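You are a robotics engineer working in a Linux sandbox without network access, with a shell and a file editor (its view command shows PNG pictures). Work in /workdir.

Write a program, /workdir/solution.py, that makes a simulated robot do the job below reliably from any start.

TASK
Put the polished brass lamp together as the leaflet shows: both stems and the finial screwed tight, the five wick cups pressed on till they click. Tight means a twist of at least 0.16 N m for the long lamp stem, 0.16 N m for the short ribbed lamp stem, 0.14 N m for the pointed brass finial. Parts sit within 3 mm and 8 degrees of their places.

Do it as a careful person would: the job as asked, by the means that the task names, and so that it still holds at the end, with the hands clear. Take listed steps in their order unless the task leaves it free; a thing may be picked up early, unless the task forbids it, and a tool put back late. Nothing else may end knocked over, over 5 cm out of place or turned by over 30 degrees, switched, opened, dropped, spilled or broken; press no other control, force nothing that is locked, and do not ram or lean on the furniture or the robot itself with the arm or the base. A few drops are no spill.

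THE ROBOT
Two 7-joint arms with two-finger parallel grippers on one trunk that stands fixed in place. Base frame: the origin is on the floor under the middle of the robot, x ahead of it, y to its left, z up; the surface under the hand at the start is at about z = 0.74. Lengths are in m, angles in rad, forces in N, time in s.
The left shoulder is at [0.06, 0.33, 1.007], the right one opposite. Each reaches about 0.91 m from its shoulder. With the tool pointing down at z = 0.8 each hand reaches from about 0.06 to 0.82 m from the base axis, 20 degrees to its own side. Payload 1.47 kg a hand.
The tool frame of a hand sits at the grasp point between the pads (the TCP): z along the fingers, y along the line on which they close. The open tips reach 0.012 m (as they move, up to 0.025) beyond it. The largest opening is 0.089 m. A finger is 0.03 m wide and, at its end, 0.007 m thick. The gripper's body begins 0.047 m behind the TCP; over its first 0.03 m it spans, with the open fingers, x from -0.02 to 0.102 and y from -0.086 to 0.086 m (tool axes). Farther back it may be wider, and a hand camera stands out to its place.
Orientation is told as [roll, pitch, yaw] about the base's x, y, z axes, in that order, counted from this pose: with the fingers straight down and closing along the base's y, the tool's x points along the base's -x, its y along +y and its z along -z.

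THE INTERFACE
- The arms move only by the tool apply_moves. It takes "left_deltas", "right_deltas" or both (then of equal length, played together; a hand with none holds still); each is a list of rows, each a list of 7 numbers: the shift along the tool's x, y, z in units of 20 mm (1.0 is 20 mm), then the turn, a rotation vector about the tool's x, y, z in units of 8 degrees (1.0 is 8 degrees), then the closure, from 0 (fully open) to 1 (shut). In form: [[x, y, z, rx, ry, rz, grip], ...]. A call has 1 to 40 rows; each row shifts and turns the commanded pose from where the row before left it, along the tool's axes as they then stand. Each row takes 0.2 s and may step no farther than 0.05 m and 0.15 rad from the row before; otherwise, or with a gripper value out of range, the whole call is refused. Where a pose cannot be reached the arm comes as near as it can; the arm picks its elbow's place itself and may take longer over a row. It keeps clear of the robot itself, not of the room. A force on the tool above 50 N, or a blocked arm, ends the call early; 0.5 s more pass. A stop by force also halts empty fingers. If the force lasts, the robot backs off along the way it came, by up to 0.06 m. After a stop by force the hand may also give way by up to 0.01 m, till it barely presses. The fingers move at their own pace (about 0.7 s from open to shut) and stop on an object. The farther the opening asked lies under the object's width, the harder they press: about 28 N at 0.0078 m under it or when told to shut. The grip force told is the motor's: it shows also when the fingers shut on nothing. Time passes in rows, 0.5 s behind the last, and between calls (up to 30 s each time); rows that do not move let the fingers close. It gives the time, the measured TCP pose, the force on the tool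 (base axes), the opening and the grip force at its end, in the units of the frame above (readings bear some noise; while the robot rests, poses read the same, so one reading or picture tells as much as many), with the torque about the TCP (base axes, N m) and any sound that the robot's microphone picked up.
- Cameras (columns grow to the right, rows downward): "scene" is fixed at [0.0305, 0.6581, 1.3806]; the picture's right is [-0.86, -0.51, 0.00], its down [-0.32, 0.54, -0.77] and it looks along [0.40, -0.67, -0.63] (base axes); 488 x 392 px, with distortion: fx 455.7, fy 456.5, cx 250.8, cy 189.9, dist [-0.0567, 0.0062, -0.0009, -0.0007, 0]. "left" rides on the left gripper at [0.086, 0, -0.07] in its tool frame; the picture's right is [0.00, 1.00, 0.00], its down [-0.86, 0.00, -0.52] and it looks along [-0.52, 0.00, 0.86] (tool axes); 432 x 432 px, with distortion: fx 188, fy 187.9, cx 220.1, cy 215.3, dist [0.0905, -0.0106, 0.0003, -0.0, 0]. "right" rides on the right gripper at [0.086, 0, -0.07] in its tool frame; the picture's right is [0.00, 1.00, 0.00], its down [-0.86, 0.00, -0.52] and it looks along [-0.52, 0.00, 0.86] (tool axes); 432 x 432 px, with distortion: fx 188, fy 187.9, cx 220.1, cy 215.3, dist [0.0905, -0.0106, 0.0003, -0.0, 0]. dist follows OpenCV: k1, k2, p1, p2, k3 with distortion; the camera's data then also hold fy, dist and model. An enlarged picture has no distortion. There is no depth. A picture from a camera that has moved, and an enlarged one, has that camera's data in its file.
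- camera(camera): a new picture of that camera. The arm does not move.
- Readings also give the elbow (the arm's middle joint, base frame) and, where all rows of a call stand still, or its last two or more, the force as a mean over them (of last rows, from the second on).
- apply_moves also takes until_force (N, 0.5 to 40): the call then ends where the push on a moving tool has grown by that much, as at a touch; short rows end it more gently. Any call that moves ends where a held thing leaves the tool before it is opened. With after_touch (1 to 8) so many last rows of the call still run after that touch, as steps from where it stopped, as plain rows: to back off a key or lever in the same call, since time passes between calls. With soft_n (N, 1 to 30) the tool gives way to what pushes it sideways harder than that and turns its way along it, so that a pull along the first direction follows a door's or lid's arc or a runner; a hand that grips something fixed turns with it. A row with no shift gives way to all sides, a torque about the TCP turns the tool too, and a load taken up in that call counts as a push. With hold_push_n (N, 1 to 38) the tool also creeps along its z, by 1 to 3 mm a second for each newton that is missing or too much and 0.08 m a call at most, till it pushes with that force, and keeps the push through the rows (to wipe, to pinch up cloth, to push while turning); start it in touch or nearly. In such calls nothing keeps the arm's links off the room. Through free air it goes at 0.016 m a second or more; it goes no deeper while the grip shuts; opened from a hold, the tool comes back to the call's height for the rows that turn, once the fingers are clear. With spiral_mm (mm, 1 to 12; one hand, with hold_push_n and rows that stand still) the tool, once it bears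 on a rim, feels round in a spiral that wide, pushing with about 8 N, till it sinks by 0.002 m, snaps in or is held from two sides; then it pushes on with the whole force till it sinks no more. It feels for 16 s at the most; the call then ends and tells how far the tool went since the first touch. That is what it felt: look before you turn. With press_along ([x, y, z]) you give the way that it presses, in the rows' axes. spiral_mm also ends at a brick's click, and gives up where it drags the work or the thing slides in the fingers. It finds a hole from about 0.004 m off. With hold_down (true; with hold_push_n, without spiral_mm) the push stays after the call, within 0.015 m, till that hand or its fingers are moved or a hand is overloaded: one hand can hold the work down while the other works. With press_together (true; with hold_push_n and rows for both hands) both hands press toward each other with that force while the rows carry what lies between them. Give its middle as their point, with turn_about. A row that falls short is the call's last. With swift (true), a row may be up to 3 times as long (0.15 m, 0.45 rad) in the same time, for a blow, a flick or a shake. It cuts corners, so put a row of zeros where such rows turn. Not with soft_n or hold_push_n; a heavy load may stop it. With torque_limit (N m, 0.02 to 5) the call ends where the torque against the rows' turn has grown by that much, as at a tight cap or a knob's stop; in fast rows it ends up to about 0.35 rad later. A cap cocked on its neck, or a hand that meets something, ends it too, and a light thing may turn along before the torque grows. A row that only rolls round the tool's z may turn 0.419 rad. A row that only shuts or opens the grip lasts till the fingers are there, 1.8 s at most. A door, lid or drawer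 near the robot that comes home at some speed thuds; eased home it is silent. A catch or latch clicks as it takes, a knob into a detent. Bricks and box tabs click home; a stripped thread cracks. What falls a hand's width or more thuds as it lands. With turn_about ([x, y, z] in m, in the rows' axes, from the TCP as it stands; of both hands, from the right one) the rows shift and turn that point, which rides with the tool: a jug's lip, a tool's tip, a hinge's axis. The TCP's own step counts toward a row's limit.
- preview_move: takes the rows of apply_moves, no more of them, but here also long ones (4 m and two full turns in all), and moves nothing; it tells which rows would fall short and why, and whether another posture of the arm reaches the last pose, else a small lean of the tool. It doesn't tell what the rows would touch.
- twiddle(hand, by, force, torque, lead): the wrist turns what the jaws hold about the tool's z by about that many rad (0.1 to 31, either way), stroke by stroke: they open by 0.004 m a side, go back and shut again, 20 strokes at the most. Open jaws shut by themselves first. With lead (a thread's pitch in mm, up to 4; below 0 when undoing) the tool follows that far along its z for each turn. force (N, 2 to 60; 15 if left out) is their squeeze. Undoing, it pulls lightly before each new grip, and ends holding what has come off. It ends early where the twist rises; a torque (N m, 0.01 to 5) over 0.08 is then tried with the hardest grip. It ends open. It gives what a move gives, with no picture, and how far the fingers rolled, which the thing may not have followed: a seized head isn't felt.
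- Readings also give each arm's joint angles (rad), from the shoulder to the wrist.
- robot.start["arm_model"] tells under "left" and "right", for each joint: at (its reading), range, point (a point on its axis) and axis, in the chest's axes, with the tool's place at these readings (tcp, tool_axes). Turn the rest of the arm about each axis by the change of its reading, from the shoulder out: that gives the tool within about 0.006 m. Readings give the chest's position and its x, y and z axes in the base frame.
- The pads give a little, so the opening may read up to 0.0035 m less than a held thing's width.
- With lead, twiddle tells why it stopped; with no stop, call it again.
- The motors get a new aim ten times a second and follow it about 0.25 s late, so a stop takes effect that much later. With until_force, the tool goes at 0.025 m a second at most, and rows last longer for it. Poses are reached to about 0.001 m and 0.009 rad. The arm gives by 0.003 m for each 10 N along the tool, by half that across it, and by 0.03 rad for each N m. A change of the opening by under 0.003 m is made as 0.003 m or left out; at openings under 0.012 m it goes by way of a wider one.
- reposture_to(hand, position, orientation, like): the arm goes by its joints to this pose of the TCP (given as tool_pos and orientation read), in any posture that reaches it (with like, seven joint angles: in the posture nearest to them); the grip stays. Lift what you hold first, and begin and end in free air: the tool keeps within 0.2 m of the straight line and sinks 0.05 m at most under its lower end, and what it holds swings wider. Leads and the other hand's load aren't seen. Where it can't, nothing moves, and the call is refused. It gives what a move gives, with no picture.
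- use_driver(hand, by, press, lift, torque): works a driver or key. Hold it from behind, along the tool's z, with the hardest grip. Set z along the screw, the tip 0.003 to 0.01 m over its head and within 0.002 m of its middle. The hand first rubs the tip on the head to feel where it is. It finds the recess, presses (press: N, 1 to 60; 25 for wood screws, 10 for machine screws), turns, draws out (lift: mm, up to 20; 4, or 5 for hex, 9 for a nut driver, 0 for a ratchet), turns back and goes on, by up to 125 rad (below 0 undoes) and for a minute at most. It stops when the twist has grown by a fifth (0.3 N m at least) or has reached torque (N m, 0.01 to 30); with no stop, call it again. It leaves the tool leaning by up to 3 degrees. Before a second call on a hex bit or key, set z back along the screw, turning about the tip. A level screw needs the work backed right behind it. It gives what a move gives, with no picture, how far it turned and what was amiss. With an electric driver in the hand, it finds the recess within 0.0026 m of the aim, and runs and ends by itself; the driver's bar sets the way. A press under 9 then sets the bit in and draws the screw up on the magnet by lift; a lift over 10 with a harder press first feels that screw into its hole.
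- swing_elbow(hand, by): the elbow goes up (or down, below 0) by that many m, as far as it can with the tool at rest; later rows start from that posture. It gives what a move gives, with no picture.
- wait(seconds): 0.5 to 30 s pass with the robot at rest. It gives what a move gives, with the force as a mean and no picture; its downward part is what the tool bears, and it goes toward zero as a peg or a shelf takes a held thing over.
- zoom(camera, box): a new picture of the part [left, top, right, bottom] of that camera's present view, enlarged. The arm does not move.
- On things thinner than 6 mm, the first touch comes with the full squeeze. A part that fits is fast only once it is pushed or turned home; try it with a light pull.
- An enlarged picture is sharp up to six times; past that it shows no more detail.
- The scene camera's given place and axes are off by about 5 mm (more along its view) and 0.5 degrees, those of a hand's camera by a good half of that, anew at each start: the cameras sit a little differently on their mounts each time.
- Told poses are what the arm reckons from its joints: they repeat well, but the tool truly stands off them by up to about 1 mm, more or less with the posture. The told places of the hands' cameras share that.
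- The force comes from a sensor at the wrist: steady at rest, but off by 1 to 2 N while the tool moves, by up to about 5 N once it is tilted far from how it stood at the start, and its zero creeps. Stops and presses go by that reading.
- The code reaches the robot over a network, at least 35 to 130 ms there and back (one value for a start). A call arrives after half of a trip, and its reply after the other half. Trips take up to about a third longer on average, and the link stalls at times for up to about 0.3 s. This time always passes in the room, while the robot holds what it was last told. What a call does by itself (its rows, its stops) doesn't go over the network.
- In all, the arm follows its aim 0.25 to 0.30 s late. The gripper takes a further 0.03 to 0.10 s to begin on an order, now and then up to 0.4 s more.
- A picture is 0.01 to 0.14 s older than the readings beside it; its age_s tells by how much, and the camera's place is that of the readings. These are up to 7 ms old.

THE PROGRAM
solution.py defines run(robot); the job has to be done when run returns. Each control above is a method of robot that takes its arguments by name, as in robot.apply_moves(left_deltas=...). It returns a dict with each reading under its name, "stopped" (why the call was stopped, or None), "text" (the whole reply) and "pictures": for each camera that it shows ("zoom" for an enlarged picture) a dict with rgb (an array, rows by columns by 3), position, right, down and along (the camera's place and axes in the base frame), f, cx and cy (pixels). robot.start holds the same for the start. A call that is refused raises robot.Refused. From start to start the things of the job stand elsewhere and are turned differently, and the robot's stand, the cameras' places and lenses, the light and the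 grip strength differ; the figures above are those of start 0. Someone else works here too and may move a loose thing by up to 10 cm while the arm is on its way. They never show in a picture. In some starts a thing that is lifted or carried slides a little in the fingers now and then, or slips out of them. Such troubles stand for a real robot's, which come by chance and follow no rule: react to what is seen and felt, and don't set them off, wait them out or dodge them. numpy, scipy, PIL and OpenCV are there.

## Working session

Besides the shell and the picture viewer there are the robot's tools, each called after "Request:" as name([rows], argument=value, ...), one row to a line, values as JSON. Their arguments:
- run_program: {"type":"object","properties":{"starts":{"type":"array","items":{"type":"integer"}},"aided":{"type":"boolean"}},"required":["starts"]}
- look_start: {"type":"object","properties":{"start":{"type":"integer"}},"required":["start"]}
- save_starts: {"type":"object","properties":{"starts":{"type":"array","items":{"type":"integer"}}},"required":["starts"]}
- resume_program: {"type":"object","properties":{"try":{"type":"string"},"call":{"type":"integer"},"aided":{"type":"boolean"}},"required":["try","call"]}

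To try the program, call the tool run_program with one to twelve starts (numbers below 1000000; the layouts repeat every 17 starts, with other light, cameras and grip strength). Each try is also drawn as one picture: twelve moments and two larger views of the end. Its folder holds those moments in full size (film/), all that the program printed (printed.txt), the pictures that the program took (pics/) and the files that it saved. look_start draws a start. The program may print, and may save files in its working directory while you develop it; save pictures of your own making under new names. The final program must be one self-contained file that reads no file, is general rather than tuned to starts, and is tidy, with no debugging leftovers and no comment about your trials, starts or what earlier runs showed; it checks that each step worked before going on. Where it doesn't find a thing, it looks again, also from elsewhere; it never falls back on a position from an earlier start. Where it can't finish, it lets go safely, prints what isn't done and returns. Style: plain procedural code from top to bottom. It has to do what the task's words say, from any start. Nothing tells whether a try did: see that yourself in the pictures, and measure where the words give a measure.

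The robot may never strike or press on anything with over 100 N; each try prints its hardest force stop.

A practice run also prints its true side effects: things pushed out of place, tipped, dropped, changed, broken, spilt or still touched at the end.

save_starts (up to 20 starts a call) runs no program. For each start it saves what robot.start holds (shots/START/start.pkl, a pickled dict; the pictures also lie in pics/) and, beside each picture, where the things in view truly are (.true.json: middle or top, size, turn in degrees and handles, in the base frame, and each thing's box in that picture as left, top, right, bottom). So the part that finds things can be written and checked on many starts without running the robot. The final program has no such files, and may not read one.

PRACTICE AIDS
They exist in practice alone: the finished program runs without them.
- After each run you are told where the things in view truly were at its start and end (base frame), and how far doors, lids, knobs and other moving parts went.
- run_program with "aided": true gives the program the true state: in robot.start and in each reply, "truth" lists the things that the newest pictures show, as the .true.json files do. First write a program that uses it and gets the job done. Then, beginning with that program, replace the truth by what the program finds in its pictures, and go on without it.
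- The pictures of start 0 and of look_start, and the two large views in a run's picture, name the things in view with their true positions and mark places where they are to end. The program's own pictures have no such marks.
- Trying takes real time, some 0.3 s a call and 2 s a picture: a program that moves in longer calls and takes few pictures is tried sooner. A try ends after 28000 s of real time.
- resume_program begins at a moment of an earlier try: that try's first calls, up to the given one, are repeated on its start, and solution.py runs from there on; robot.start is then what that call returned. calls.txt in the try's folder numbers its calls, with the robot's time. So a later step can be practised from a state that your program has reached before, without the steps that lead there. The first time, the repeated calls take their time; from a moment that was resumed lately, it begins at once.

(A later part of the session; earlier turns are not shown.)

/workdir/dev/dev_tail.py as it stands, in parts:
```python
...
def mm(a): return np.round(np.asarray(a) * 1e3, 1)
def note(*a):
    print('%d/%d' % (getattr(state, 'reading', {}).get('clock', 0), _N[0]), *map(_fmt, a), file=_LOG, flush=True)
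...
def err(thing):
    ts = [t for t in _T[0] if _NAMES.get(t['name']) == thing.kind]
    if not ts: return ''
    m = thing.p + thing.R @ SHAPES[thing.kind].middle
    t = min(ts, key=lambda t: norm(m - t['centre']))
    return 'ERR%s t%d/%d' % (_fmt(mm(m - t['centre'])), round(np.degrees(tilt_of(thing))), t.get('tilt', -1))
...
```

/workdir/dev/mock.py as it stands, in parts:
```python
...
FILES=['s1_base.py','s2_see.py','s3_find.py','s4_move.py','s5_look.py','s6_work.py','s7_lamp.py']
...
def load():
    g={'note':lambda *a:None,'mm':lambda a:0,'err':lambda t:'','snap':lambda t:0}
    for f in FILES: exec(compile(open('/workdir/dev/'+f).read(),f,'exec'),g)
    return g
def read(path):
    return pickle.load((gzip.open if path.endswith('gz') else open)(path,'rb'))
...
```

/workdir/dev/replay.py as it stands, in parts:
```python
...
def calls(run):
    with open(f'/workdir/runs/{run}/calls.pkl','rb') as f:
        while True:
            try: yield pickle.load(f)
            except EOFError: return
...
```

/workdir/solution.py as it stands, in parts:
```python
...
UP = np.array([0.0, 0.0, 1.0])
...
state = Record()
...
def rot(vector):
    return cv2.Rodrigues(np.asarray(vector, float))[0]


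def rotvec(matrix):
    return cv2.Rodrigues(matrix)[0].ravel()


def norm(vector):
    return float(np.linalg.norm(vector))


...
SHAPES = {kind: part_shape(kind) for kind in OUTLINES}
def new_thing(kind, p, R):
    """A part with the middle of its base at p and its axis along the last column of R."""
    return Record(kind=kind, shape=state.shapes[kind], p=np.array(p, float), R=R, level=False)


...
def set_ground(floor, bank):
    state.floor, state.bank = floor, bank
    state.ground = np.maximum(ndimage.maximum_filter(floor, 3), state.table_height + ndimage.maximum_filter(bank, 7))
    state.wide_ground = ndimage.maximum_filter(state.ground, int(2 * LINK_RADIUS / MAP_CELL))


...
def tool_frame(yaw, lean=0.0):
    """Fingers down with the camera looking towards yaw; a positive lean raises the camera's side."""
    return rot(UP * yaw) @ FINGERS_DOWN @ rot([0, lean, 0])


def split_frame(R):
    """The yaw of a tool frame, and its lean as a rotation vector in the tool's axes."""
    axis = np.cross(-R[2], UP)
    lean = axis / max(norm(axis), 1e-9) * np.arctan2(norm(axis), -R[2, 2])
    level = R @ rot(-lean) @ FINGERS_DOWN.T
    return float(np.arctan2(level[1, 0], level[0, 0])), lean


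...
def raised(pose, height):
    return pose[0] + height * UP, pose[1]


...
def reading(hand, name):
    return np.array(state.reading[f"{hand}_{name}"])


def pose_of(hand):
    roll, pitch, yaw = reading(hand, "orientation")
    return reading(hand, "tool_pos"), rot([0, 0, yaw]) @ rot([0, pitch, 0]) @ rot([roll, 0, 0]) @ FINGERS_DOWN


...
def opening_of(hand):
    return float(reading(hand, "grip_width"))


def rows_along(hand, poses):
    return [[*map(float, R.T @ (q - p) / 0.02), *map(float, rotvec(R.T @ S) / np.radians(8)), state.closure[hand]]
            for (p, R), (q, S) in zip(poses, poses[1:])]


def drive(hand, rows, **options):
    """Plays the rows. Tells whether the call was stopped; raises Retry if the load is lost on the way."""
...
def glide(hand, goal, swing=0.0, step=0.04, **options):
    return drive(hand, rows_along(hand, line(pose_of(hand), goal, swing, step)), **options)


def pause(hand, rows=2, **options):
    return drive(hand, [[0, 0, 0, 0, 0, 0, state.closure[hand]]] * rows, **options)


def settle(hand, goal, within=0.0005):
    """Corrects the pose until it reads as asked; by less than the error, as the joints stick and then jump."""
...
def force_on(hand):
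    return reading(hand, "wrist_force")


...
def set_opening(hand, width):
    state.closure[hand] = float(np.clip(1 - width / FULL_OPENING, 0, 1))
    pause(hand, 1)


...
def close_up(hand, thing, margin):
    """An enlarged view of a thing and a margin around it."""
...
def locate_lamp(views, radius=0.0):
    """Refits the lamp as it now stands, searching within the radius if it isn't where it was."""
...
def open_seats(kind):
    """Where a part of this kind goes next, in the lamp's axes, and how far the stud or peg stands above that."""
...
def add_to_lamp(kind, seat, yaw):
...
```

```bash
cd /workdir/dev; ls; cat build.sh; cat replay.py | head -40; grep -l "snap_" *.py | head; ls ../runs/016_start47 | head -40
```

```text
base0.py
build.sh
c1.py
c10.py
c11.py
c2.py
c3.py
c4.py
c5.py
c6.py
c7.py
c8.py
c9.py
cl.py
d1.py
d10.py
d2.py
d3.py
d4.py
d5.py
d6.py
d7.py
d8.py
d9.py
dev.txt
dev_tail.py
e1.py
e2.py
e3.py
e30.py
e31.py
e32.py
e4.py
e40.py
e41.py
e42.py
e43.py
e44.py
e5.py
e6.py
e7.py
ed.py
getviews.py
kin0.py
lg
mapv.py
mem.py
mksnap.py
mock.py
mont.py
pic.py
prof.py
replay.py
rnd.py
rv.py
s1_base.py
s2_see.py
s3_find.py
s4_move.py
s5_look.py
s6_work.py
s7_lamp.py
slide.py
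snaps
t1.py
t2.py
t3.py
t4.py
t5.py
t6.py
t7.py
tr.py
va.py
vt.py
wob.py
#!/bin/bash
cd /workdir/dev; cat s1_base.py s2_see.py s3_find.py s4_move.py s5_look.py s6_work.py s7_lamp.py dev_tail.py > ../solution.py; python3 -m py_compile ../solution.py && wc -l ../solution.py
"""Replays a run's logged calls against its own solution.py up to call N; returns the program's globals."""
import pickle,sys,os
import numpy as np,cv2
class Halt(BaseException): pass
def calls(run):
    with open(f'/workdir/runs/{run}/calls.pkl','rb') as f:
        while True:
            try: yield pickle.load(f)
            except EOFError: return
def unpack(q):
    if q.get('pictures'):
        q=dict(q); q['pictures']={k:({**p,'rgb':cv2.imdecode(p['rgb'],1)} if p['rgb'].ndim<3 else p) for k,p in q['pictures'].items()}
    return q
class Replay:
    class Refused(Exception): pass
    def __init__(s,run,upto): s.it=calls(run); s.start=next(s.it)[2]; s.n=0; s.upto=upto
    def __getattr__(s,name):
        def f(**kw):
            if s.n>=s.upto: raise Halt()
            s.n+=1
            try: nm,k,q=next(s.it)
            except StopIteration: raise Halt()
            assert nm==name,(s.n,nm,name)
            return unpack(q)
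        return f
def replay(run,upto):
    src=open(f'/workdir/runs/{run}/solution.py').read().split('# ---- development shim')[0]
    g={'note':lambda *a:None,'mm':lambda a:0,'err':lambda t:''}; exec(compile(src,'sol','exec'),g)
    try: g['run'](Replay(run,upto))
    except Halt: pass
    except g['Retry'] as e: print('Retry',e)
    return g
def snapshot(state):
    from types import SimpleNamespace as R
    d={k:v for k,v in vars(state).items() if k not in('robot','shapes','ground','wide_ground')}
    strip=lambda t: t and R(**{**vars(t),'sightings':[],'shape':None if t.shape is state.shapes[t.kind] else t.shape})
    d['loose']=[strip(t) for t in state.loose]; d['mounted']=[strip(t) for t in state.mounted]; d['lamp']=strip(state.lamp)
    d['held']={h:strip(t) for h,t in state.held.items()}
    d['reading']={k:v for k,v in state.reading.items() if k!='pictures'}
    d['floor']=state.floor.astype(np.float32); d['bank']=state.bank.astype(np.float32)
d1.py
d10.py
d4.py
d5.py
d6.py
d7.py
dev_tail.py
mapv.py
mksnap.py
replay.py
calls.pkl
calls.txt
dev.txt
film
film.png
pics
printed.txt
snap_0167_lay_out.gz
snap_0197_lay_out.gz
snap_0226_lay_out.gz
snap_0256_lay_out.gz
snap_0287_search.gz
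snap_0307_lay_out.gz
snap_0346_lay_out.gz
snap_0364_search.gz
snap_0384_lay_out.gz
snap_0411_lay_out.gz
snap_0441_lay_out.gz
snap_0444_mount.gz
snap_0474_mount.gz
snap_0506_mount.gz
snap_0523_search.gz
snap_0542_mount.gz
snap_0641_mount.gz
snap_0669_mount.gz
snap_0704_mount.gz
snap_0794_mount.gz
snap_0846_search.gz
snap_1003_mount.gz
snap_1089_search.gz
snap_1193_mount.gz
snap_1283_mount.gz
snap_1283_search.gz
snap_1361_mount.gz
snap_1361_search.gz
snap_1449_mount.gz
snap_1449_search.gz
snap_1537_mount.gz
snap_1537_search.gz
snap_1621_mount.gz
```

```bash
cd /workdir/dev; python3 cl.py 016_start47 814 847 | cut -c1-220; cat cl.py va.py
```

```text
814 zoom right
815 apply r 1 {'until_force': 5} [ 0.406 -0.038  0.972] [ 0.002  0.002 -1.307] F [ 0.8  0.4 -0.1] T [-0.09  0.12 -0.02] w 0.0356  
816 apply r 1 {} [ 0.407 -0.037  0.973] [ 0.002  0.003 -1.307] F [ 0.9  0.5 -0.2] T [-0.1   0.12 -0.01] w 0.0356  
817 apply r 1 {} [ 0.406 -0.038  0.973] [ 0.002  0.002 -1.309] F [1.  0.6 0. ] T [-0.11  0.13 -0.01] w 0.0356  
818 apply r 1 {} [ 0.406 -0.038  0.973] [ 0.002  0.003 -1.307] F [ 1.1  0.7 -0.2] T [-0.12  0.15 -0.01] w 0.0356  
819 apply r 7 {'until_force': 5} [ 0.407 -0.038  0.964] [ 0.002  0.002 -1.307] F [ 1.1  0.  -0.5] T [-0.04  0.11 -0.02] w 0.0356 stopped in row 6 (right hand): the force on the tool changed by as much as was asked; the c
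820 apply r 2 {'hold_push_n': 9} [ 0.404 -0.041  0.959] [ 0.009 -0.002 -1.323] F [ 4.9 -3.7  8.5] T [-0.22  0.07 -0.03] w 0.0344  
821 apply r 2 {'until_force': 5} [ 0.404 -0.041  0.959] [ 0.005  0.    -1.324] F [ 1.7 -0.4  2.1] T [-0.09  0.23 -0.02] w 0.0344 stopped in row 2 (right hand): the force on the tool changed by as much as was asked; the c
822 apply r 1 {} [ 0.404 -0.041  0.958] [ 0.005  0.    -1.324] F [1.2 0.2 0. ] T [-0.04  0.16 -0.03] w 0.0472  
823 apply r 3 {} [ 0.404 -0.041  0.98 ] [ 0.005  0.    -1.324] F [ 1.4  0.2 -0.2] T [-0.05  0.2  -0.02] w 0.0472  
824 apply r 1 {} [ 0.404 -0.041  0.98 ] [ 0.005  0.    -1.324] F [ 1.3  0.1 -0.2] T [-0.03  0.17 -0.02] w 0.0224  
825 apply r 1 {} [ 0.404 -0.04   0.981] [ 0.005  0.    -1.324] F [1.1 0.1 0.3] T [-0.04  0.14 -0.02] w 0.0224  
826 apply r 8 {'until_force': 4} [ 0.405 -0.04   0.976] [ 0.005  0.    -1.324] F [1.  0.3 1.2] T [-0.09  0.16 -0.03] w 0.0224 stopped in row 6 (right hand): the force on the tool changed by as much as was asked; the comm
827 apply r 2 {} [ 0.405 -0.04   0.976] [ 0.007  0.    -1.325] F [0.6 0.2 3.5] T [-0.1   0.17 -0.03] w 0.0224  
828 apply r 2 {} [ 0.405 -0.04   0.976] [ 0.009  0.    -1.325] F [0.5 0.6 6.3] T [-0.12  0.16 -0.03] w 0.0224  
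829 apply r 2 {} [ 0.405 -0.04   0.976] [ 0.011  0.    -1.325] F [-0.1 -0.1  9.5] T [-0.15  0.22 -0.03] w 0.0224  
830 apply r 2 {} [ 0.405 -0.04   0.976] [ 0.011  0.    -1.325] F [-0.3 -0.7 11.1] T [-0.15  0.26 -0.03] w 0.0224  
831 apply r 2 {} [ 0.406 -0.04   0.976] [ 0.012  0.    -1.325] F [-0.7 -0.3 14. ] T [-0.19  0.23 -0.03] w 0.0224  
832 apply r 2 {} [ 0.406 -0.039  0.975] [ 0.015  0.    -1.326] F [-0.2 -1.5 16.8] T [-0.24  0.24 -0.02] w 0.0224  
833 apply r 2 {} [ 0.406 -0.039  0.975] [ 0.017  0.    -1.326] F [-0.4 -2.  19.8] T [-0.24  0.26 -0.03] w 0.0228  
834 apply r 2 {} [ 0.407 -0.04   0.974] [ 0.023 -0.002 -1.327] F [ 0.3 -2.9 21.8] T [-0.2   0.18 -0.03] w 0.0212  
835 apply r 2 {} [ 0.407 -0.039  0.976] [ 0.026 -0.007 -1.319] F [ 1.2 -0.5  2.8] T [-0.04  0.1  -0.01] w 0.0224 stopped in row 2 (right hand): the held thing left the tool; the commanded pose is now the measured one 
836 apply r 2 {} [ 0.407 -0.039  0.976] [ 0.028 -0.005 -1.319] F [ 1.  -0.3  6.3] T [-0.05  0.2  -0.01] w 0.0224  
837 apply r 2 {} [ 0.408 -0.039  0.976] [ 0.03  -0.005 -1.319] F [ 0.5 -0.3  7.7] T [-0.09  0.2  -0.01] w 0.0224  
838 apply r 2 {} [ 0.408 -0.038  0.976] [ 0.03  -0.005 -1.319] F [-0.2 -1.  10.8] T [-0.14  0.27 -0.02] w 0.0228  
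839 apply r 2 {} [ 0.408 -0.039  0.975] [ 0.033 -0.005 -1.323] F [-0.1 -1.5 13.9] T [-0.16  0.25 -0.03] w 0.0228  
840 apply r 2 {} [ 0.408 -0.039  0.975] [ 0.035 -0.007 -1.323] F [ 0.8 -2.2 14.9] T [-0.26  0.35 -0.02] w 0.0176  
841 apply r 2 {} [ 0.404 -0.041  0.976] [ 0.     0.003 -1.321] F [2.2 1.2 3.3] T [-0.04  0.05 -0.01] w 0.022  
842 apply r 1 {} [ 0.403 -0.042  0.974] [-0.007 -0.002 -1.321] F [1.  0.1 0.1] T [-0.04  0.14 -0.02] w 0.0472  
843 apply r 1 {'until_force': 4} [ 0.404 -0.041  0.973] [ 0.002  0.003 -1.321] F [1.2 0.3 0.7] T [-0.05  0.12 -0.01] w 0.0472 stopped in row 1 (right hand): the force on the tool changed by as much as was asked; the comm
844 apply r 1 {} [ 0.404 -0.042  0.976] [ 0.     0.    -1.323] F [ 1.2 -0.1  1.3] T [-0.03  0.12 -0.01] w 0.0 stopped in row 1 (right hand): the held thing left the tool; the commanded pose is now the measured one 
845 apply r 2 {} [ 0.404 -0.042  0.977] [ 0.     0.    -1.323] F [ 0.9 -0.5 -0.1] T [ 0.06  0.12 -0.01] w 0.0  
846 apply r 1 {} [ 0.404 -0.042  0.977] [ 0.     0.    -1.323] F [ 1.1  0.  -0.1] T [-0.02  0.15 -0.01] w 0.0488  
847 preview_move right
"""cl.py run a b: the calls between two numbers."""
import sys
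from replay import *
np.set_printoptions(precision=3,suppress=True,linewidth=220)
run=sys.argv[1]; a,b=int(sys.argv[2]),int(sys.argv[3])
for i,(n,k,q) in enumerate(calls(run)):
    if i>b: break
    if i<a: continue
    h='left' if 'left_deltas' in k or k.get('hand')=='left' or k.get('camera')=='left' else 'right'
    if n in('zoom','preview_move'): print(i,n,h); continue
    rows=k.get(h+'_deltas',[])
    print(i,n[:5],h[0],len(rows),{x:v for x,v in k.items() if 'deltas' not in x and x in('until_force','hold_push_n','torque_limit')},np.array(q[h+'_tool_pos']),np.array(q[h+'_orientation']),'F',np.array(q[h+'_wrist_force']).round(1),'T',np.array(q[h+'_ft_torque']).round(2),'w',q[h+'_grip_width'],(q.get('stopped') or '')[:110],q.get('heard',''))
"""viewat(run, call): the view of a logged zoom, with the state of the last snapshot before it."""
from mock import *
from replay import *
import glob
NAMES={'wide drip dish':'dish','brass bead':'bead','five-armed lamp ring':'ring','five-lipped oil bowl':'bowl','long lamp stem':'long','short ribbed lamp stem':'short','small wick cup':'cup','pointed brass finial':'finial','brass lamp foot':'foot'}
def viewsat(g,run,want):
    out={}; last=None
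    snaps=sorted(glob.glob(f'/workdir/runs/{run}/snap_*.gz'))
    restore(g,read([s for s in snaps if int(s.split('snap_')[1][:4])<=min(want)][-1]))
    truth=None
    for i,(n,k,q) in enumerate(calls(run)):
        if 'left_tool_pos' in q: last=q
        truth=q.get('truth') or truth
        if i in want:
            pic=unpack(q)['pictures']['zoom']; h=k['camera']
            v=g['make_view'](h,pic,last[h+'_grip_width']); v.rgb=pic['rgb']; v.truth=truth; v.reading=last; out[i]=v
        if i>=max(want): return out
def overlay(g,v,things,size=380,margin=12):
    px=g['project'](v,g['corners_of'](things[0]))[0]; c=(px.min(0)+px.max(0))/2; half=np.ptp(px,axis=0).max()/2+margin
    s=size/(2*half); M=np.array([[s,0,size/2-s*c[0]],[0,s,size/2-s*c[1]]])
    im=cv2.warpAffine(np.ascontiguousarray(v.rgb[...,::-1]),M,(size,size),flags=cv2.INTER_CUBIC)
    im=np.uint8(255*(im/255.)**0.75)
    for t,col in zip(things,[(255,255,0),(0,255,0),(255,0,255)]):
        for p in g['rim_of'](v,t,0.0)[1]: cv2.circle(im,tuple(int(x) for x in M@[*p,1]),1,col,-1)
    return im
def sheet(ims,n=4):
    ims=ims+[np.zeros_like(ims[0])]*(-len(ims)%n); cv2.imwrite('/tmp/m.png',np.vstack([np.hstack(ims[i:i+n]) for i in range(0,len(ims),n)]))
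def true_thing(g,v,kind,near=None):
    ts=[t for t in v.truth if NAMES.get(t['name'])==kind]
    t=min(ts,key=lambda t:np.linalg.norm(np.array(t['centre'])-(near if near is not None else v.place)))
    return t
```

```bash
cd /workdir/dev; cat d10.py | head -50; echo ------; cat mock.py | head -90; ls ../runs | head -60 | tr '\n' ' '
```

```text
from mock import *
import sys,glob
run,kind=sys.argv[1],sys.argv[2]
path=sorted(glob.glob(f'/workdir/runs/{run}/snap_*_mount.gz'))[-1]
g=setup(path); st=g['state']; globals().update({k:v for k,v in g.items() if not k.startswith('__') and k not in('print',)})
np.set_printoptions(precision=3)
thing=[t for t in st.loose if t.kind==kind][0]
print(thing.p,tilt_of(thing),'lamp',st.lamp.p,{h:reading(h,'joint angles') for h in HANDS})
gs=clear_grasps(thing,top_grasps(thing)); print(len(gs))
pose=grasp_pose(thing,top_grasps(thing)[0]); sk=gripper_skin(0.038); pts=sk.points@pose[1].T+pose[0]; m=pts[:,2]-sk.padding-st.ground[to_cells(pts)]; k=m.argmin(); print(m[k],pts[k])
------
"""Runs the planner on a kinematic stand-in for the robot, from a snapshot."""
import sys,time,gzip,pickle,glob
import numpy as np
from replay import restore
FILES=['s1_base.py','s2_see.py','s3_find.py','s4_move.py','s5_look.py','s6_work.py','s7_lamp.py']
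np.set_printoptions(precision=2,suppress=True,linewidth=200)
def load():
    g={'note':lambda *a:None,'mm':lambda a:0,'err':lambda t:'','snap':lambda t:0}
    for f in FILES: exec(compile(open('/workdir/dev/'+f).read(),f,'exec'),g)
    return g
def read(path):
    return pickle.load((gzip.open if path.endswith('gz') else open)(path,'rb'))
class Mock:
    class Refused(Exception): pass
    def __init__(s,g,log):
        s.g=g; s.st=g['state']; s.log=log; s.width=0.03; s.t=0
        s.q={h:np.array(s.st.reading[h+'_joint angles']) for h in g['HANDS']}
        s.cmd={h:g['posture'](h,s.q[h])[:2] for h in g['HANDS']}; s.w={h:s.st.reading[h+'_grip_width'] for h in g['HANDS']}
        s.st.reading.update(s.reply())
    def short(s,m):
        if s.t>getattr(s,'ts',-99)+60: s.log(m); s.ts=s.t
    def reply(s,stopped=None):
        r={'stopped':stopped,'text':'','clock':s.t}
        for h in s.q:
            p,R=s.g['posture'](h,s.q[h])[:2]; M=R@s.g['FINGERS_DOWN'].T
            r[h+'_tool_pos']=p; r[h+'_orientation']=[np.arctan2(M[2,1],M[2,2]),-np.arcsin(M[2,0]),np.arctan2(M[1,0],M[0,0])]
            r[h+'_joint angles']=s.q[h]; r[h+'_grip_width']=s.w[h]; r[h+'_wrist_force']=[0,0,0]; r[h+'_ft_torque']=[0,0,0]
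        return r
    def apply_moves(s,**k):
        g=s.g
        for h in s.q:
            for row in k.get(h+'_deltas',[]):
                p,R=s.cmd[h]; row=np.array(row); s.t+=0.2
                assert np.linalg.norm(row[:3])*0.02<=0.0501 and np.linalg.norm(row[3:6])*np.radians(8)<=(0.15 if abs(row[[3,4]]).max()>1e-9 else 0.419),row
                for f in (0.5,1):
                    pose=(p+R@row[:3]*0.02*f,R@g['rot'](row[3:6]*np.radians(8)*f))
                    q=s.q[h]
                    for _ in range(8):
                        P,Q,pts,ax=g['posture'](h,q); e=np.concatenate([pose[0]-P,g['rotvec'](pose[1]@Q.T)])
                        if np.linalg.norm(e)<1e-5: break
                        J=np.vstack([np.cross(ax,P-pts).T,ax.T]); q=q+J.T@np.linalg.solve(J@J.T+1e-6*np.eye(6),e)
                    lim=s.st.arms[h].range
                    if np.linalg.norm(e)>1e-3 or (q<lim[:,0]).any() or (q>lim[:,1]).any(): s.short(f'!SHORT {h} {q}')
                    s.q[h]=q
                s.cmd[h]=pose; s.w[h]=s.width if row[6]>0.99 else 0.089*(1-row[6])
        s.t+=0.7
        return s.reply()
    def preview_move(s,**k): return {}
    def reposture_to(s,hand,position,orientation,like):
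        g=s.g; q=np.array(like,float); pose=(np.array(position),g['rot']([0,0,orientation[2]])@g['FINGERS_DOWN'])
        for _ in range(30):
            P,Q,pts,ax=g['posture'](hand,q); e=np.concatenate([pose[0]-P,g['rotvec'](pose[1]@Q.T)])
            J=np.vstack([np.cross(ax,P-pts).T,ax.T]); q=q+0.5*np.linalg.pinv(J)@e
        s.q[hand]=q; s.cmd[hand]=pose; s.t+=3; s.log('~'+hand[0]+(str(q) if abs(q-like).max()>0.3 else ''))
        return s.reply()
def setup(path,log=print):
    g=load(); restore(g,read(path)); st=g['state']; st.robot=m=Mock(g,log)
    st.loose=[t for t in st.loose]
    g['look_closely']=lambda hand,thing:thing
    g['look_at_load']=lambda hand,*a:st.held[hand]
    g['close_up']=lambda *a:None; g['locate_lamp']=lambda *a,**k:True; g['search']=lambda *a:None; g['inspect']=lambda:None; g['relocate_lamp']=lambda h:True
    pick=g['pick']
    def pick2(hand,thing,grasp):
        m.width=grasp.width
        log('%s%s:%s%s'%(hand[0],'',thing.kind,'' if grasp.slant==0 else '(t%.1f s%.2f f%d d%.0f r%.1f%s)'%(g['tilt_of'](thing),grasp.slant,grasp.flip,grasp.depth*1e3,grasp.pose[1][2,1],' END'*grasp.endwise+' STUD'*(grasp.height>0.08))))
        return pick(hand,thing,grasp)
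    g['pick']=pick2
    sd=g['set_down']
    def sd2(*a,**k):
        r=sd(*a,**k); t=st.loose[-1]; t.p=t.p+[0,0,r*(st.floor[g['to_cells'](g['middle_of'](t))]-g['corners_of'](t)[:,2].min())]; log('>%s%s'%(t.p[:2],'' if t.level else 'LYING') if r else '>FAIL'); return r
    g['set_down']=sd2
    def lower(hand,seated,stud,enough):
        g['glide'](hand,g['raised'](seated,0.0)); return True
    g['lower_onto']=lower; g['press_on']=lambda *a:True; g['absence']=lambda *a:0; st.sounds=''; st.surveyed=True
    def screw(hand,seated):
        g['roll'](hand,g['winding_of'](hand)+1.0,0.41); return True
    g['screw_in']=screw
    g['print']=lambda *a:log('!'+' '.join(map(str,a[1:])))
    pers=g['persist']; g['persist']=lambda action,attempts=3:pers(action,attempts)
    return g
def job(path):
    out=[]; g=setup(path,out.append); t=time.process_time()
    try:
        g['assemble']()
    except g['Stuck'] as e: out.append('!STUCK '+str(e))
    except Exception:
        import traceback; out.append(traceback.format_exc())
    return '%s cpu %.0f robot %.0f: '%(path.split('/')[-2],time.process_time()-t,g['state'].robot.t)+' '.join(out)[:1500]
if __name__=='__main__':
    from multiprocessing import Pool
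002_start7 003_start0 004_start0 005_start17 006_start17 006_start34 006_start51 006_start68 007_start17 007_start68 008_start68 009_start68 010_start68 011_start0 011_start1 011_start2 011_start3 011_start4 011_start5 011_start6 011_start7 011_start8 012_start17 013_start18 013_start19 013_start20 013_start21 014_start21 014_start22 014_start23 014_start24 014_start25 014_start26 014_start27 014_start28 014_start29 015_start30 015_start31 015_start32 015_start33 015_start38 015_start39 015_start40 015_start42 015_start44 015_start45 016_start47 016_start52 016_start53 016_start54 016_start55 016_start56 016_start57 016_start58 016_start62 016_start85 
```

```bash
cd /workdir/dev; sed -n 40,80p replay.py; tail -30 e44.py; echo; cat mksnap.py | head -20; grep -c . ../runs/016_start47/calls.txt; sed -n 815,826p ../runs/016_start47/calls.txt | cut -c1-150
```

```text
    d['floor']=state.floor.astype(np.float32); d['bank']=state.bank.astype(np.float32)
    return d
def restore(g,d):
    import copy
    state=g['state']; vars(state).update(copy.deepcopy(d)); state.shapes=g['SHAPES']
    for t in state.loose+state.mounted+[state.lamp]+list(state.held.values()):
        if t and t.shape is None: t.shape=g['SHAPES'][t.kind]
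    for h in state.arms: state.arms[h].parked=g['parked_links'](h)
    if 'cast' in d: state.casts={h:[d['cast'][h]] for h in d['cast']}
    b=np.minimum(0.004+1.8*np.cumsum(state.bank>0,0)*0.002,0.28)*(state.bank>0)
    g['set_ground'](state.floor.astype(float),b)
if __name__=='__main__':
    for n in sys.argv[2:]:
        g=replay(sys.argv[1],int(n)); pickle.dump(snapshot(g['state']),open(f'/tmp/snap_{n}.pkl','wb'))
sub('s7_lamp.py','''        if glide(hand, (np.append(pose_of(hand)[0][:2], hover[0][2]), pose_of(hand)[1]), step=0.003, until_force=8):
            raise Stuck(f"the {kind} sticks on the lamp")
        if kind in SCREWED:
            wind_back(hand)
''','''        lift_off(hand, hover[0][2])
''')
sub('s7_lamp.py','stud, stud + 0.003) and','stud, stud + 0.008) and')
sub('s7_lamp.py','lower_onto(hand, seated, stud, 0.006)','lower_onto(hand, seated, stud, 0.009)')
func('s7_lamp.py','lay_out','''def lay_out():
    """Stands up a part that lies, or clears one out of the lamp's way while that is still low. Tells whether it did."""
    freshen()
    things = sorted(filter(needs_shifting, state.loose), key=lambda thing: norm(middle_of(thing) - state.lamp.p))
    return any(shift(thing) for thing in things)
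''')
sub('s7_lamp.py','''    persist(lay_out)
''','''    for _ in range(16):
        if not persist(lay_out):
            break
''')
sub('s7_lamp.py','''            thing = in_world(hand, held)
            tilts = (0.0, LYING_TILT.get(held.kind, 0.0))[bool(norm(held.R[:, 2] + UP) > 1.25):]
            if not any(set_down(hand, tilt, free_spots(thing, not tilt)) for tilt in tilts):
                raise Stuck(f"no place was found to set the {held.kind} down")
''','''            tilts = (0.0, LYING_TILT.get(held.kind, 0.0))[bool(norm(held.R[:, 2] + UP) > 1.25):]
            for sidesteps in (2, 1, 0):
                if any(set_down(hand, tilt, free_spots(in_world(hand, held), not tilt)) for tilt in tilts):
                    break
                if not sidesteps or not sidestep(hand):
                    raise Stuck(f"no place was found to set the {held.kind} down")
''')

from getviews import *
import os
def one(run):
    g,views,start=survey(run); g['map_ground'](views); st=g['state']
    d=read(sorted(glob.glob(f'/workdir/runs/{run}/snap_*_lay_out.gz'))[0]); d['bank']=st.bank.astype(np.float32); d['table']=st.table; d['puzzles']=[]
    L=int(run.split('start')[1])%17; os.makedirs(f'snaps/L{L}',exist_ok=True); pickle.dump(d,gzip.open(f'snaps/L{L}/s.gz','wb')); return L,len(d['loose'])
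from multiprocessing import Pool
with Pool(2) as p: print(p.map(one,sys.argv[1:]))
1639
815 1005.9 s apply_moves
816 1006.7 s apply_moves
817 1007.6 s apply_moves
818 1008.4 s apply_moves
819 1010.1 s apply_moves
820 1027.6 s apply_moves
821 1028.7 s apply_moves
822 1029.8 s apply_moves
823 1031.0 s apply_moves
824 1032.3 s apply_moves
825 1033.1 s apply_moves
826 1034.8 s apply_moves
```

```bash
cd /workdir/dev; ls -la ../runs/016_start47/snap_0794_mount.gz; cat ../runs/010_start68/solution.py | tail -25 | cut -c1-200; head -3 ../runs/010_start68/calls.txt
```

```text
-rw-r--r-- 1 agent agent 631791 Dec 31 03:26 ../runs/016_start47/snap_0794_mount.gz
    def show(h,o,name,P,zt,w,rad,s):
        R=down(0)
        move(h,[P[0],P[1],0.95],R,W(w)); move(h,[P[0],P[1],zt+0.02],R); move(h,[P[0],P[1],zt],R); r=grip(h,1); print(name,brief(h,r))
        move(h,[P[0],P[1],0.95],step=0.03); Q=np.array([0.52,0.06*s,1.02]); move(h,Q,down(0.6*s),step=0.03)
        C=Q+[0,0,0.764-zt]
        Rt=Rz(0.6*s)@rv([0,-(np.pi/2-0.543),0])@R0
        r=move(o,aim(C,0.27,Rt),Rt); print(brief(o,r)); zoom_at(o,C,rad,name+'_side'); zoom_at(h,C,rad*1.1,name+'_own')
        Rt=Rz(0.6*s)@rv([0,-(np.pi/2-0.543)-0.35,0])@R0
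        r=move(o,aim(C,0.27,Rt),Rt); print(brief(o,r)); zoom_at(o,C,rad,name+'_below')
        move(o,[0.35,-0.35*s,1.1],down())
        move(h,[P[0],P[1],0.95],R,step=0.03); move(h,[P[0],P[1],zt+0.001],step=0.03); grip(h,W(w)); move(h,[P[0],P[1],0.98])
    move('right',[0.35,-0.35,1.1],down())
    show('left','right','dish',get('drip'),0.783,0.04,0.07,1)
    show('left','right','ring',get('armed'),0.790,0.04,0.07,1)
    show('left','right','bead',get('bead'),0.780,0.046,0.025,1)
    F=get('foot'); Rt=Rz(-0.5)@rv([0,-0.8,0])@R0
    r=move('left',aim(F,0.30,Rt)+[0,0,0.03],Rt); zoom_at('left',F,0.075,'foot_side')
    move('left',[0.35,0.35,1.1],down())
    show('right','left','cup',np.array([0.429,-0.185,0.765]),0.790,0.05,0.025,-1)
    show('right','left','bowl',get('bowl'),0.786,0.036,0.045,-1)
    L=get('leaflet'); Rt=rv([0,-0.5,0])@R0
    move('right',aim(L,0.42,Rt),Rt); zoom('right',[0,0,432,432],'leaf'); zoom_at('right',L+[-0.05,-0.15,-0.085],0.06,'leaf_above'); zoom_at('right',L+[-0.05,-0.05,-0.085],0.06,'leaf_done')
    Rt=Rz(-0.7)@rv([0,-0.5,0])@R0
    move('left',aim(L+[0,0.1,0],0.45,Rt),Rt); zoom('left',[66,0,366,300],'leaf2')
    save()
1 2.0 s apply_moves
2 4.8 s apply_moves
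3 7.1 s apply_moves
```

```bash
cd /workdir/dev; cat > exp.py <<'EOF'
"""exp.py run snapname tail.py: builds a solution.py that restores a snapshot and runs experiment()."""
import sys,pickle,gzip,base64
import numpy as np
from replay import calls
from mock import FILES
run,snap,tail=sys.argv[1:4]
start=dict(next(calls(run))[2])
start['pictures']={k:{**p,'rgb':np.zeros_like(p['rgb'])} for k,p in start['pictures'].items()}
d=pickle.load(gzip.open(f'/workdir/runs/{run}/{snap}'))
blob=base64.b64encode(gzip.compress(pickle.dumps((start,d)))).decode()
src=''.join(open(f).read() for f in FILES)+open('dev_tail.py').read()
src+='''
import base64 as _b64
_START,_D=_pk.loads(_gz.decompress(_b64.b64decode(%r)))
def _run(robot):
    vars(state).update(_D); state.shapes=SHAPES
    for t in state.loose+state.mounted+[state.lamp]+list(state.held.values()):
        if t and t.shape is None: t.shape=SHAPES[t.kind]
    set_ground(state.floor.astype(float),state.bank.astype(float))
    state.reading.update(robot.start); robot.start=_START; state.robot=robot
    experiment()
'''%blob+open(tail).read()
open('../solution.py','w').write(src); compile(src,'s','exec')
EOF
cat > x1.py <<'EOF'
def bear2(hand, idle, force, servo, until=lambda: False):
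    start = pose_of(hand)
    for k in range(30):
        p, R = pose_of(hand)
        excess = force_on(hand) - idle - force * UP
        if excess[2] > -0.5 or until() or start[0][2] - p[2] > 0.008: break
        step = np.clip(excess[2] * 0.0003 - 0.0003, -0.003, 0.002)
        if servo:
            aside = 0.6 * (start[0] - p)[:2]; S = R @ rot(0.6 * rotvec(R.T @ start[1]))
        else:
            aside = np.clip(excess[:2] * 0.00012, -0.0006, 0.0006); S = R
        drive(hand, rows_along(hand, [(p, R)] + [(p + np.append(aside, step), S)] * 2))
    p, R = pose_of(hand)
    return k, mm((p - start[0]) @ start[1]), rotvec(start[1].T @ R), (force_on(hand) - idle) @ start[1], mm(opening_of(hand)), state.sounds
def experiment():
    h = 'right'; state.held[h] = None; state.closure[h] = 1 - 0.0486 / 0.089; state.sounds = ''
    p, R = pose_of(h); R = tool_frame(split_frame(R)[0]); z0 = 0.959
    seat = min(open_seats('cup')[0], key=lambda s: norm((state.lamp.p + state.lamp.R @ s - p)[:2]))
    add_to_lamp('cup', seat, 0)
    def where():
        q = pose_of(h)[0]
        for _ in range(2): glide(h, (np.append(q[:2], z0 + 0.05), R), step=0.01)
        pause(h, 1)
        locate_lamp([close_up(h, state.lamp, 0.012)], 0.04)
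        w = state.lamp.p + state.lamp.R @ seat
        note('seat', mm(w - q)[:2], err(new_thing('cup', w, np.eye(3))))
        return w
    def test(opening, dx, dy, force, servo, until=lambda: False):
        set_opening(h, 0.048); w = where(); set_opening(h, opening)
        at = np.append(w[:2], z0 + 0.024) + R @ [dx, dy, 0]
        glide(h, (at, R)); settle(h, (at, R)); idle = force_on(h)
        glide(h, raised((at, R), -0.016), step=0.002, until_force=4)
        touch = mm(pose_of(h)[0][2] - z0)
        if servo == 2:
            s = pose_of(h); pause(h, 6, hold_push_n=force); q, Q = pose_of(h)
            r = mm((q - s[0]) @ s[1]), rotvec(s[1].T @ Q), (force_on(h) - idle) @ s[1], mm(opening_of(h)), state.sounds
        else:
            r = bear2(h, idle, force, servo, until)
        note('TEST', opening * 1e3, dx * 1e3, dy * 1e3, servo, 'touch', touch, *r)
    test(0.027, 0, 0, 43, 1, clicked)
    state.sounds = ''
    for servo in (0, 1, 2): test(0.027, 0, 0, 34, servo)
    for opening in (0.022, 0.027, 0.031):
        for dx, dy in ((0, 0), (0, 0.002), (0, -0.002), (0, 0.004), (0.004, 0), (-0.004, 0.002)):
            test(opening, dx, dy, 34, 1)
    where()
EOF
python3 exp.py 016_start47 snap_0794_mount.gz x1.py; ls -la ../solution.py
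```

```text
-rw-r--r-- 1 agent agent 899531 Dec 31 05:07 ../solution.py
```

Request:
resume_program(try="016_start47", call=823, aided=true)

```text
start 47: the program ran to its end; ended at 1568 s after 468 calls; force stops 0; side effects: none; picture: runs/017_start47/film.png
truly, at the start (base frame, m): wide drip dish middle [0.565, 0.126, 0.759], turned -177.0 degrees; brass bead middle [0.364, 0.014, 0.762], turned 46.0 degrees; five-armed lamp ring middle [0.299, 0.143, 0.764], turned 110.0 degrees; brass bead middle [0.533, -0.189, 0.762], turned -41.0 degrees; five-lipped oil bowl middle [0.529, -0.347, 0.763], turned 175.0 degrees; long lamp stem middle [0.333, -0.099, 0.766], turned 2.0 degrees; short ribbed lamp stem middle [0.238, -0.112, 0.766], turned -52.0 degrees; small wick cup middle [0.284, -0.023, 0.765], turned 180.0 degrees; small wick cup middle [0.3, -0.163, 0.765], turned -65.0 degrees; small wick cup middle [0.379, -0.448, 0.753], turned -176.0 degrees; small wick cup middle [0.264, -0.435, 0.753], turned -66.0 degrees; small wick cup middle [0.357, -0.39, 0.765], turned 178.0 degrees; pointed brass finial middle [0.347, -0.27, 0.766], turned 28.0 degrees; brass lamp foot middle [0.429, -0.09, 0.799], turned 90.0 degrees; red felt board middle [0.389, -0.09, 0.746], turned -90.0 degrees; brass lamp leaflet middle [0.72, -0.378, 0.873], turned -90.0 degrees
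truly, at the end (base frame, m): wide drip dish middle [0.413, -0.104, 0.808], turned 169.0 degrees; brass bead middle [0.414, -0.104, 0.828], turned 33.0 degrees; five-armed lamp ring middle [0.41, -0.107, 0.921], turned 118.0 degrees; brass bead middle [0.415, -0.105, 0.943], turned 4.0 degrees; five-lipped oil bowl middle [0.529, -0.347, 0.763], turned 175.0 degrees; long lamp stem middle [0.414, -0.104, 0.9], turned 24.0 degrees; short ribbed lamp stem middle [0.414, -0.104, 0.99], turned 49.0 degrees; small wick cup middle [0.264, -0.005, 0.765], turned 180.0 degrees; small wick cup middle [0.374, -0.066, 0.938], turned 20.0 degrees; small wick cup middle [0.379, -0.448, 0.753], turned -176.0 degrees; small wick cup middle [0.288, -0.507, 0.753], turned -88.0 degrees; small wick cup middle [0.357, -0.39, 0.765], turned 178.0 degrees; pointed brass finial middle [0.359, -0.268, 0.78], turned 149.0 degrees; brass lamp foot middle [0.414, -0.104, 0.799], turned 78.0 degrees; red felt board middle [0.39, -0.091, 0.746], turned -90.0 degrees
```

```bash
cd /workdir/dev; ls ../runs | tail -3; grep -v " lamp " ../runs/017_start47/dev.txt | cut -c1-200
```

```text
016_start62
016_start85
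017_start47
1034/5 seat [-1 2.4] ERR[-0.5 2.5 -2.8] t0/0
1049/18 SOUND (snap)
1050/18 TEST 27 0 0 1 touch 17 7 [0.3 1.2 2] [-0.005 -0.004 -0] [-1.02 0.303 -28.1] 23.6 snap
1055/23 seat [0.4 -1.3] ERR[-1.1 2.4 -1.8] t0/0
1072/37 TEST 27 0 0 0 touch 16.1 9 [1.5 2 1.8] [-0.018 -0.003 -0] [-2.66 -4.38 -33.8] 24.4 
1077/42 seat [0 -1.2] ERR[-1.4 1.9 -1.8] t0/0
1097/60 TEST 27 0 0 1 touch 16.1 12 [0.6 0.9 1.3] [-0.007 0.002 -0.004] [2.92 1.53 -34.2] 24.8 
1103/65 seat [-1.6 -0.7] ERR[-0.6 2.1 -1.8] t0/0
1109/69 TEST 27 0 0 2 touch 15.9 [1.7 1.2 1.2] [-0.007 0 -0.004] [-2.96 -10.2 -35] 24.4 
1114/74 seat [0.1 -1.5] ERR[-1.3 2.3 -1.8] t0/0
1137/93 TEST 22 0 0 1 touch 16.2 13 [0.4 1.1 1] [-0.004 0 -0.006] [4.44 3.18 -34.3] 18.8 
1142/98 seat [-2.6 1.2] ERR[-1 2 -1.8] t0/0
1160/113 TEST 22 0 2 1 touch 16.3 12 [0.6 1.3 1.2] [-0.005 0.002 0.002] [4.07 1.51 -33.9] 18.4 
1166/118 seat [-1.4 -1.3] ERR[-1.2 2.3 -1.8] t0/0
1182/133 TEST 22 0 -2 1 touch 16.5 11 [0.6 1.1 1.6] [-0.007 0.001 -0.001] [1.55 1.92 -33.9] 22.8 
1187/138 seat [-3.6 -0.8] ERR[-1.1 2.1 -1.8] t0/0
1208/156 TEST 22 0 4 1 touch 16.1 12 [0.7 0.7 0.9] [-0.007 0.001 -0.004] [7.42 2.49 -33.7] 19.2 
1213/161 seat [-2 -1.4] ERR[-1.3 1.5 -1.8] t0/0
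1229/174 TEST 22 4 0 1 touch 16.1 10 [1.2 0.9 1] [-0.007 -0.002 -0.002] [4.95 -0.084 -33.6] 19.2 
1234/179 seat [0.5 -5.2] ERR[-1.4 1.3 -1.8] t0/0
1250/193 TEST 22 -4 2 1 touch 16.2 11 [1.1 0.7 1.1] [-0.011 0 0] [5.74 0.726 -34] 20.4 
1256/198 seat [-2.3 3.2] ERR[-0.9 1.9 -1.8] t0/0
1275/214 TEST 27 0 0 1 touch 16.1 10 [1 1.1 1.5] [-0.009 -0.002 -0.001] [1.94 -1.36 -35.4] 25.6 
1280/219 seat [-1.3 -1.6] ERR[-0.8 2 -1.8] t0/0
1297/232 TEST 27 0 2 1 touch 15.8 10 [0.8 0.7 1.1] [-0.01 0.002 0] [5.61 0.303 -33.6] 25.6 
1302/237 seat [-0.5 -1.4] ERR[-0.9 2.4 -1.8] t0/0
1322/254 TEST 27 0 -2 1 touch 16 11 [0.7 0.9 1.5] [-0.007 0.001 -0.003] [4.3 2.94 -34.1] 24.4 
1327/259 seat [7.8 1.1] ERR[-0.7 2.3 -1.8] t0/0
1354/283 TEST 27 0 4 1 touch 16 18 [0.9 0.7 1.5] [-0.009 0.001 -0.002] [4.14 1.3 -34] 25.6 
1363/288 seat [-1.4 -1.4] ERR[-1.2 2.1 -1.8] t0/0
1382/304 TEST 27 4 0 1 touch 15.9 13 [0.7 0.9 1.6] [-0.001 -0.003 0.002] [6.45 4.03 -34.9] 24.8 
1391/309 seat [12.2 -0.3] ERR[-2.3 2.1 -1.8] t0/0
1413/329 TEST 27 -4 2 1 touch 16 14 [0.6 0.7 1.4] [-0.009 0.005 0] [5.3 2.61 -34.3] 26 
1417/334 seat [-3.4 5.3] ERR[-1.1 1.8 -1.8] t0/0
1437/351 TEST 31 0 0 1 touch 15.5 11 [0.7 1.2 1.2] [-0.007 -0 0.002] [5.64 3.03 -34.1] 29.2 
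1442/356 seat [-4.1 -0] ERR[-0.3 2 -1.8] t0/0
1461/374 TEST 31 0 2 1 touch 15.7 12 [1 1 1.3] [-0.007 0.002 -0.002] [6.11 3.18 -33.7] 29.6 
1467/379 seat [-4 1.1] ERR[-0.7 1.4 -1.8] t0/0
1485/395 TEST 31 0 -2 1 touch 15.8 10 [0.4 1 1.5] [-0.006 0.008 0] [2.65 0.391 -33.6] 29.2 
1490/400 seat [-2.1 -2.1] ERR[-1.1 1.7 -1.8] t0/0
1517/422 TEST 31 0 4 1 touch 15.5 16 [1.2 0.5 1.3] [-0.01 0.001 0] [10 -0.162 -33.6] 30.4 
1523/427 seat [-2.4 -1.4] ERR[-1.6 1.4 -1.8] t0/0
1541/443 TEST 31 4 0 1 touch 15.8 12 [0.5 0.6 1.5] [-0.006 0.001 -0.004] [5.52 1.35 -34.7] 28.8 
1546/448 seat [0.9 -3.8] ERR[-0.6 2.1 -1.8] t0/0
1564/464 TEST 31 -4 2 1 touch 15.5 11 [0.6 0 1.3] [0.002 0 -0.002] [7.88 0.431 -34.5] 29.6 
1567/468 seat [-8.8 -2.7] ERR[-0.1 2.5 -1.8] t0/0
1567/468 END real 2554 s cpu 7 s (135240)
```

```bash
cd /workdir/dev; ./build.sh; cat c11.py; cat c8.py; cat c4.py; cat getviews.py; nproc; free -g | head -2
```

```text
2035 ../solution.py
from va import *
g=load(); ims=[]
for run,cs in (('016_start56',[860,923]),('016_start57',[916]),('016_start57',[1019])):
    vs=viewsat(g,run,cs)
    for c,v in vs.items():
        h=v.hand; t=true_thing(g,v,'cup',np.array(v.reading[h+'_tool_pos'])-[0,0,0.1])
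        th=g['new_thing']('cup',np.array(t['centre'])-[0,0,0.013],np.eye(3))
        f=g['fit'](th,[v],g['LEVEL'],0.0002); print(c,f.match,f.seen)
        ims.append(overlay(g,v,[f],margin=25))
        v.rgb=np.array([[60,60,60],[255,200,0],[255,0,255]],np.uint8)[v.label]; ims.append(overlay(g,v,[f],margin=25))
sheet(ims)
import re,glob,numpy as np
rows=[]
for f in sorted(glob.glob('/workdir/runs/01[4-9]_*/dev.txt')):
    L=open(f).read().split('\n'); kind=''; slant=False
    for i,l in enumerate(L):
        if ' PICK ' in l: kind=l.split()[3]; slant=' s ' in l
        if ' load ' in l and ' load ' in L[i+1] and l.split()[0]==L[i+1].split()[0] and 'ERR' in l:
            r=[]
            for x in (l,L[i+1]):
                m=re.search(r'load \[(.*?)\] ax \[(.*?)\] m (\S+) (\S+) abs (\S+) ERR\[(.*?)\] t(\d+)/(\d+) was ERR\[(.*?)\]',x)
                v=lambda s:np.array(s.split(),float)
                r.append(dict(d=v(m[1]),ax=v(m[2]),m=float(m[3]),seen=float(m[4]),ab=float(m[5]),e=v(m[6]),t=int(m[7]),tt=int(m[8]),was=v(m[9])))
            rows.append((f.split('/')[3][2:].replace('_start','/'),l.split()[0],kind,slant,*r))
print(len(rows))
for run,c,kind,slant,a,b in rows:
    off=np.array([0,0,{'cup':0,'ring':0}.get(kind,0)])
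    n=lambda e:np.linalg.norm(e[2:] if kind in('ring','bowl') else e)
    if max(n(a['was']),n(a['e']))>2.6 or a['m']<0.7 or a['seen']<0.026:
        print(run,c,kind,'S'*slant,'was',a['was'],'| F',a['e'],a['m'],a['seen'],a['ab'],'| L',b['e'],b['m'],b['seen'],b['ab'],'t',a['t'],b['t'],a['tt'])
"""first survey replay up to the first stock; compares with the truth, draws the maps."""
from getviews import *
from mapv import drawmap
import sys,cv2
N={'wide drip dish':'dish','brass bead':'bead','five-armed lamp ring':'ring','five-lipped oil bowl':'bowl','long lamp stem':'long','short ribbed lamp stem':'short','small wick cup':'cup','pointed brass finial':'finial','brass lamp foot':'foot'}
ims=[]
for run in sys.argv[1:]:
    g,views,start=survey(run); st=g['state']
    g['map_ground'](views)
    things=sorted(g['find_things'](views,[],list(g['COUNTS']),0.001),key=lambda t:-t.match)
    bad=[]
    for t in things:
        m=g['middle_of'](t); ts=[x for x in start['truth'] if N.get(x['name'])==t.kind]
        e=min([np.linalg.norm(m-x['centre']) for x in ts]+[9])
        if e>0.005: bad.append((t.kind,m.round(3),round(e,3),round(t.match,2)))
    st.loose=things[1:]; st.lamp=things[0]
    print(run,len(things),'bad',bad,'puzzles',st.puzzles,flush=True)
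    im=drawmap(g); cv2.putText(im,run,(5,410),0,0.6,(255,255,255),1); ims.append(im)
n=3; ims+=[np.zeros_like(ims[0])]*(-len(ims)%n)
cv2.imwrite('/tmp/m.png',cv2.resize(np.vstack([np.hstack(ims[i:i+n]) for i in range(0,len(ims),n)]),None,fx=0.7,fy=0.7,interpolation=cv2.INTER_AREA))
"""Replays the first survey with the current code and caches the views."""
from mock import *
from replay import *
def survey(run):
    g=load(); r=Replay(run,400); st=g['state']; got=[]
    mg=g['map_ground']
    def hook(views):
        got.append(views)
        if len(got)==2: raise Halt()
        mg(views)
    g['map_ground']=hook
    try: g['run'](r)
    except Halt: pass
    g['map_ground']=mg
    return g,got[-1],r.start
2
               total        used        free      shared  buff/cache   available
Mem:               3           0           3           0           0           3
```

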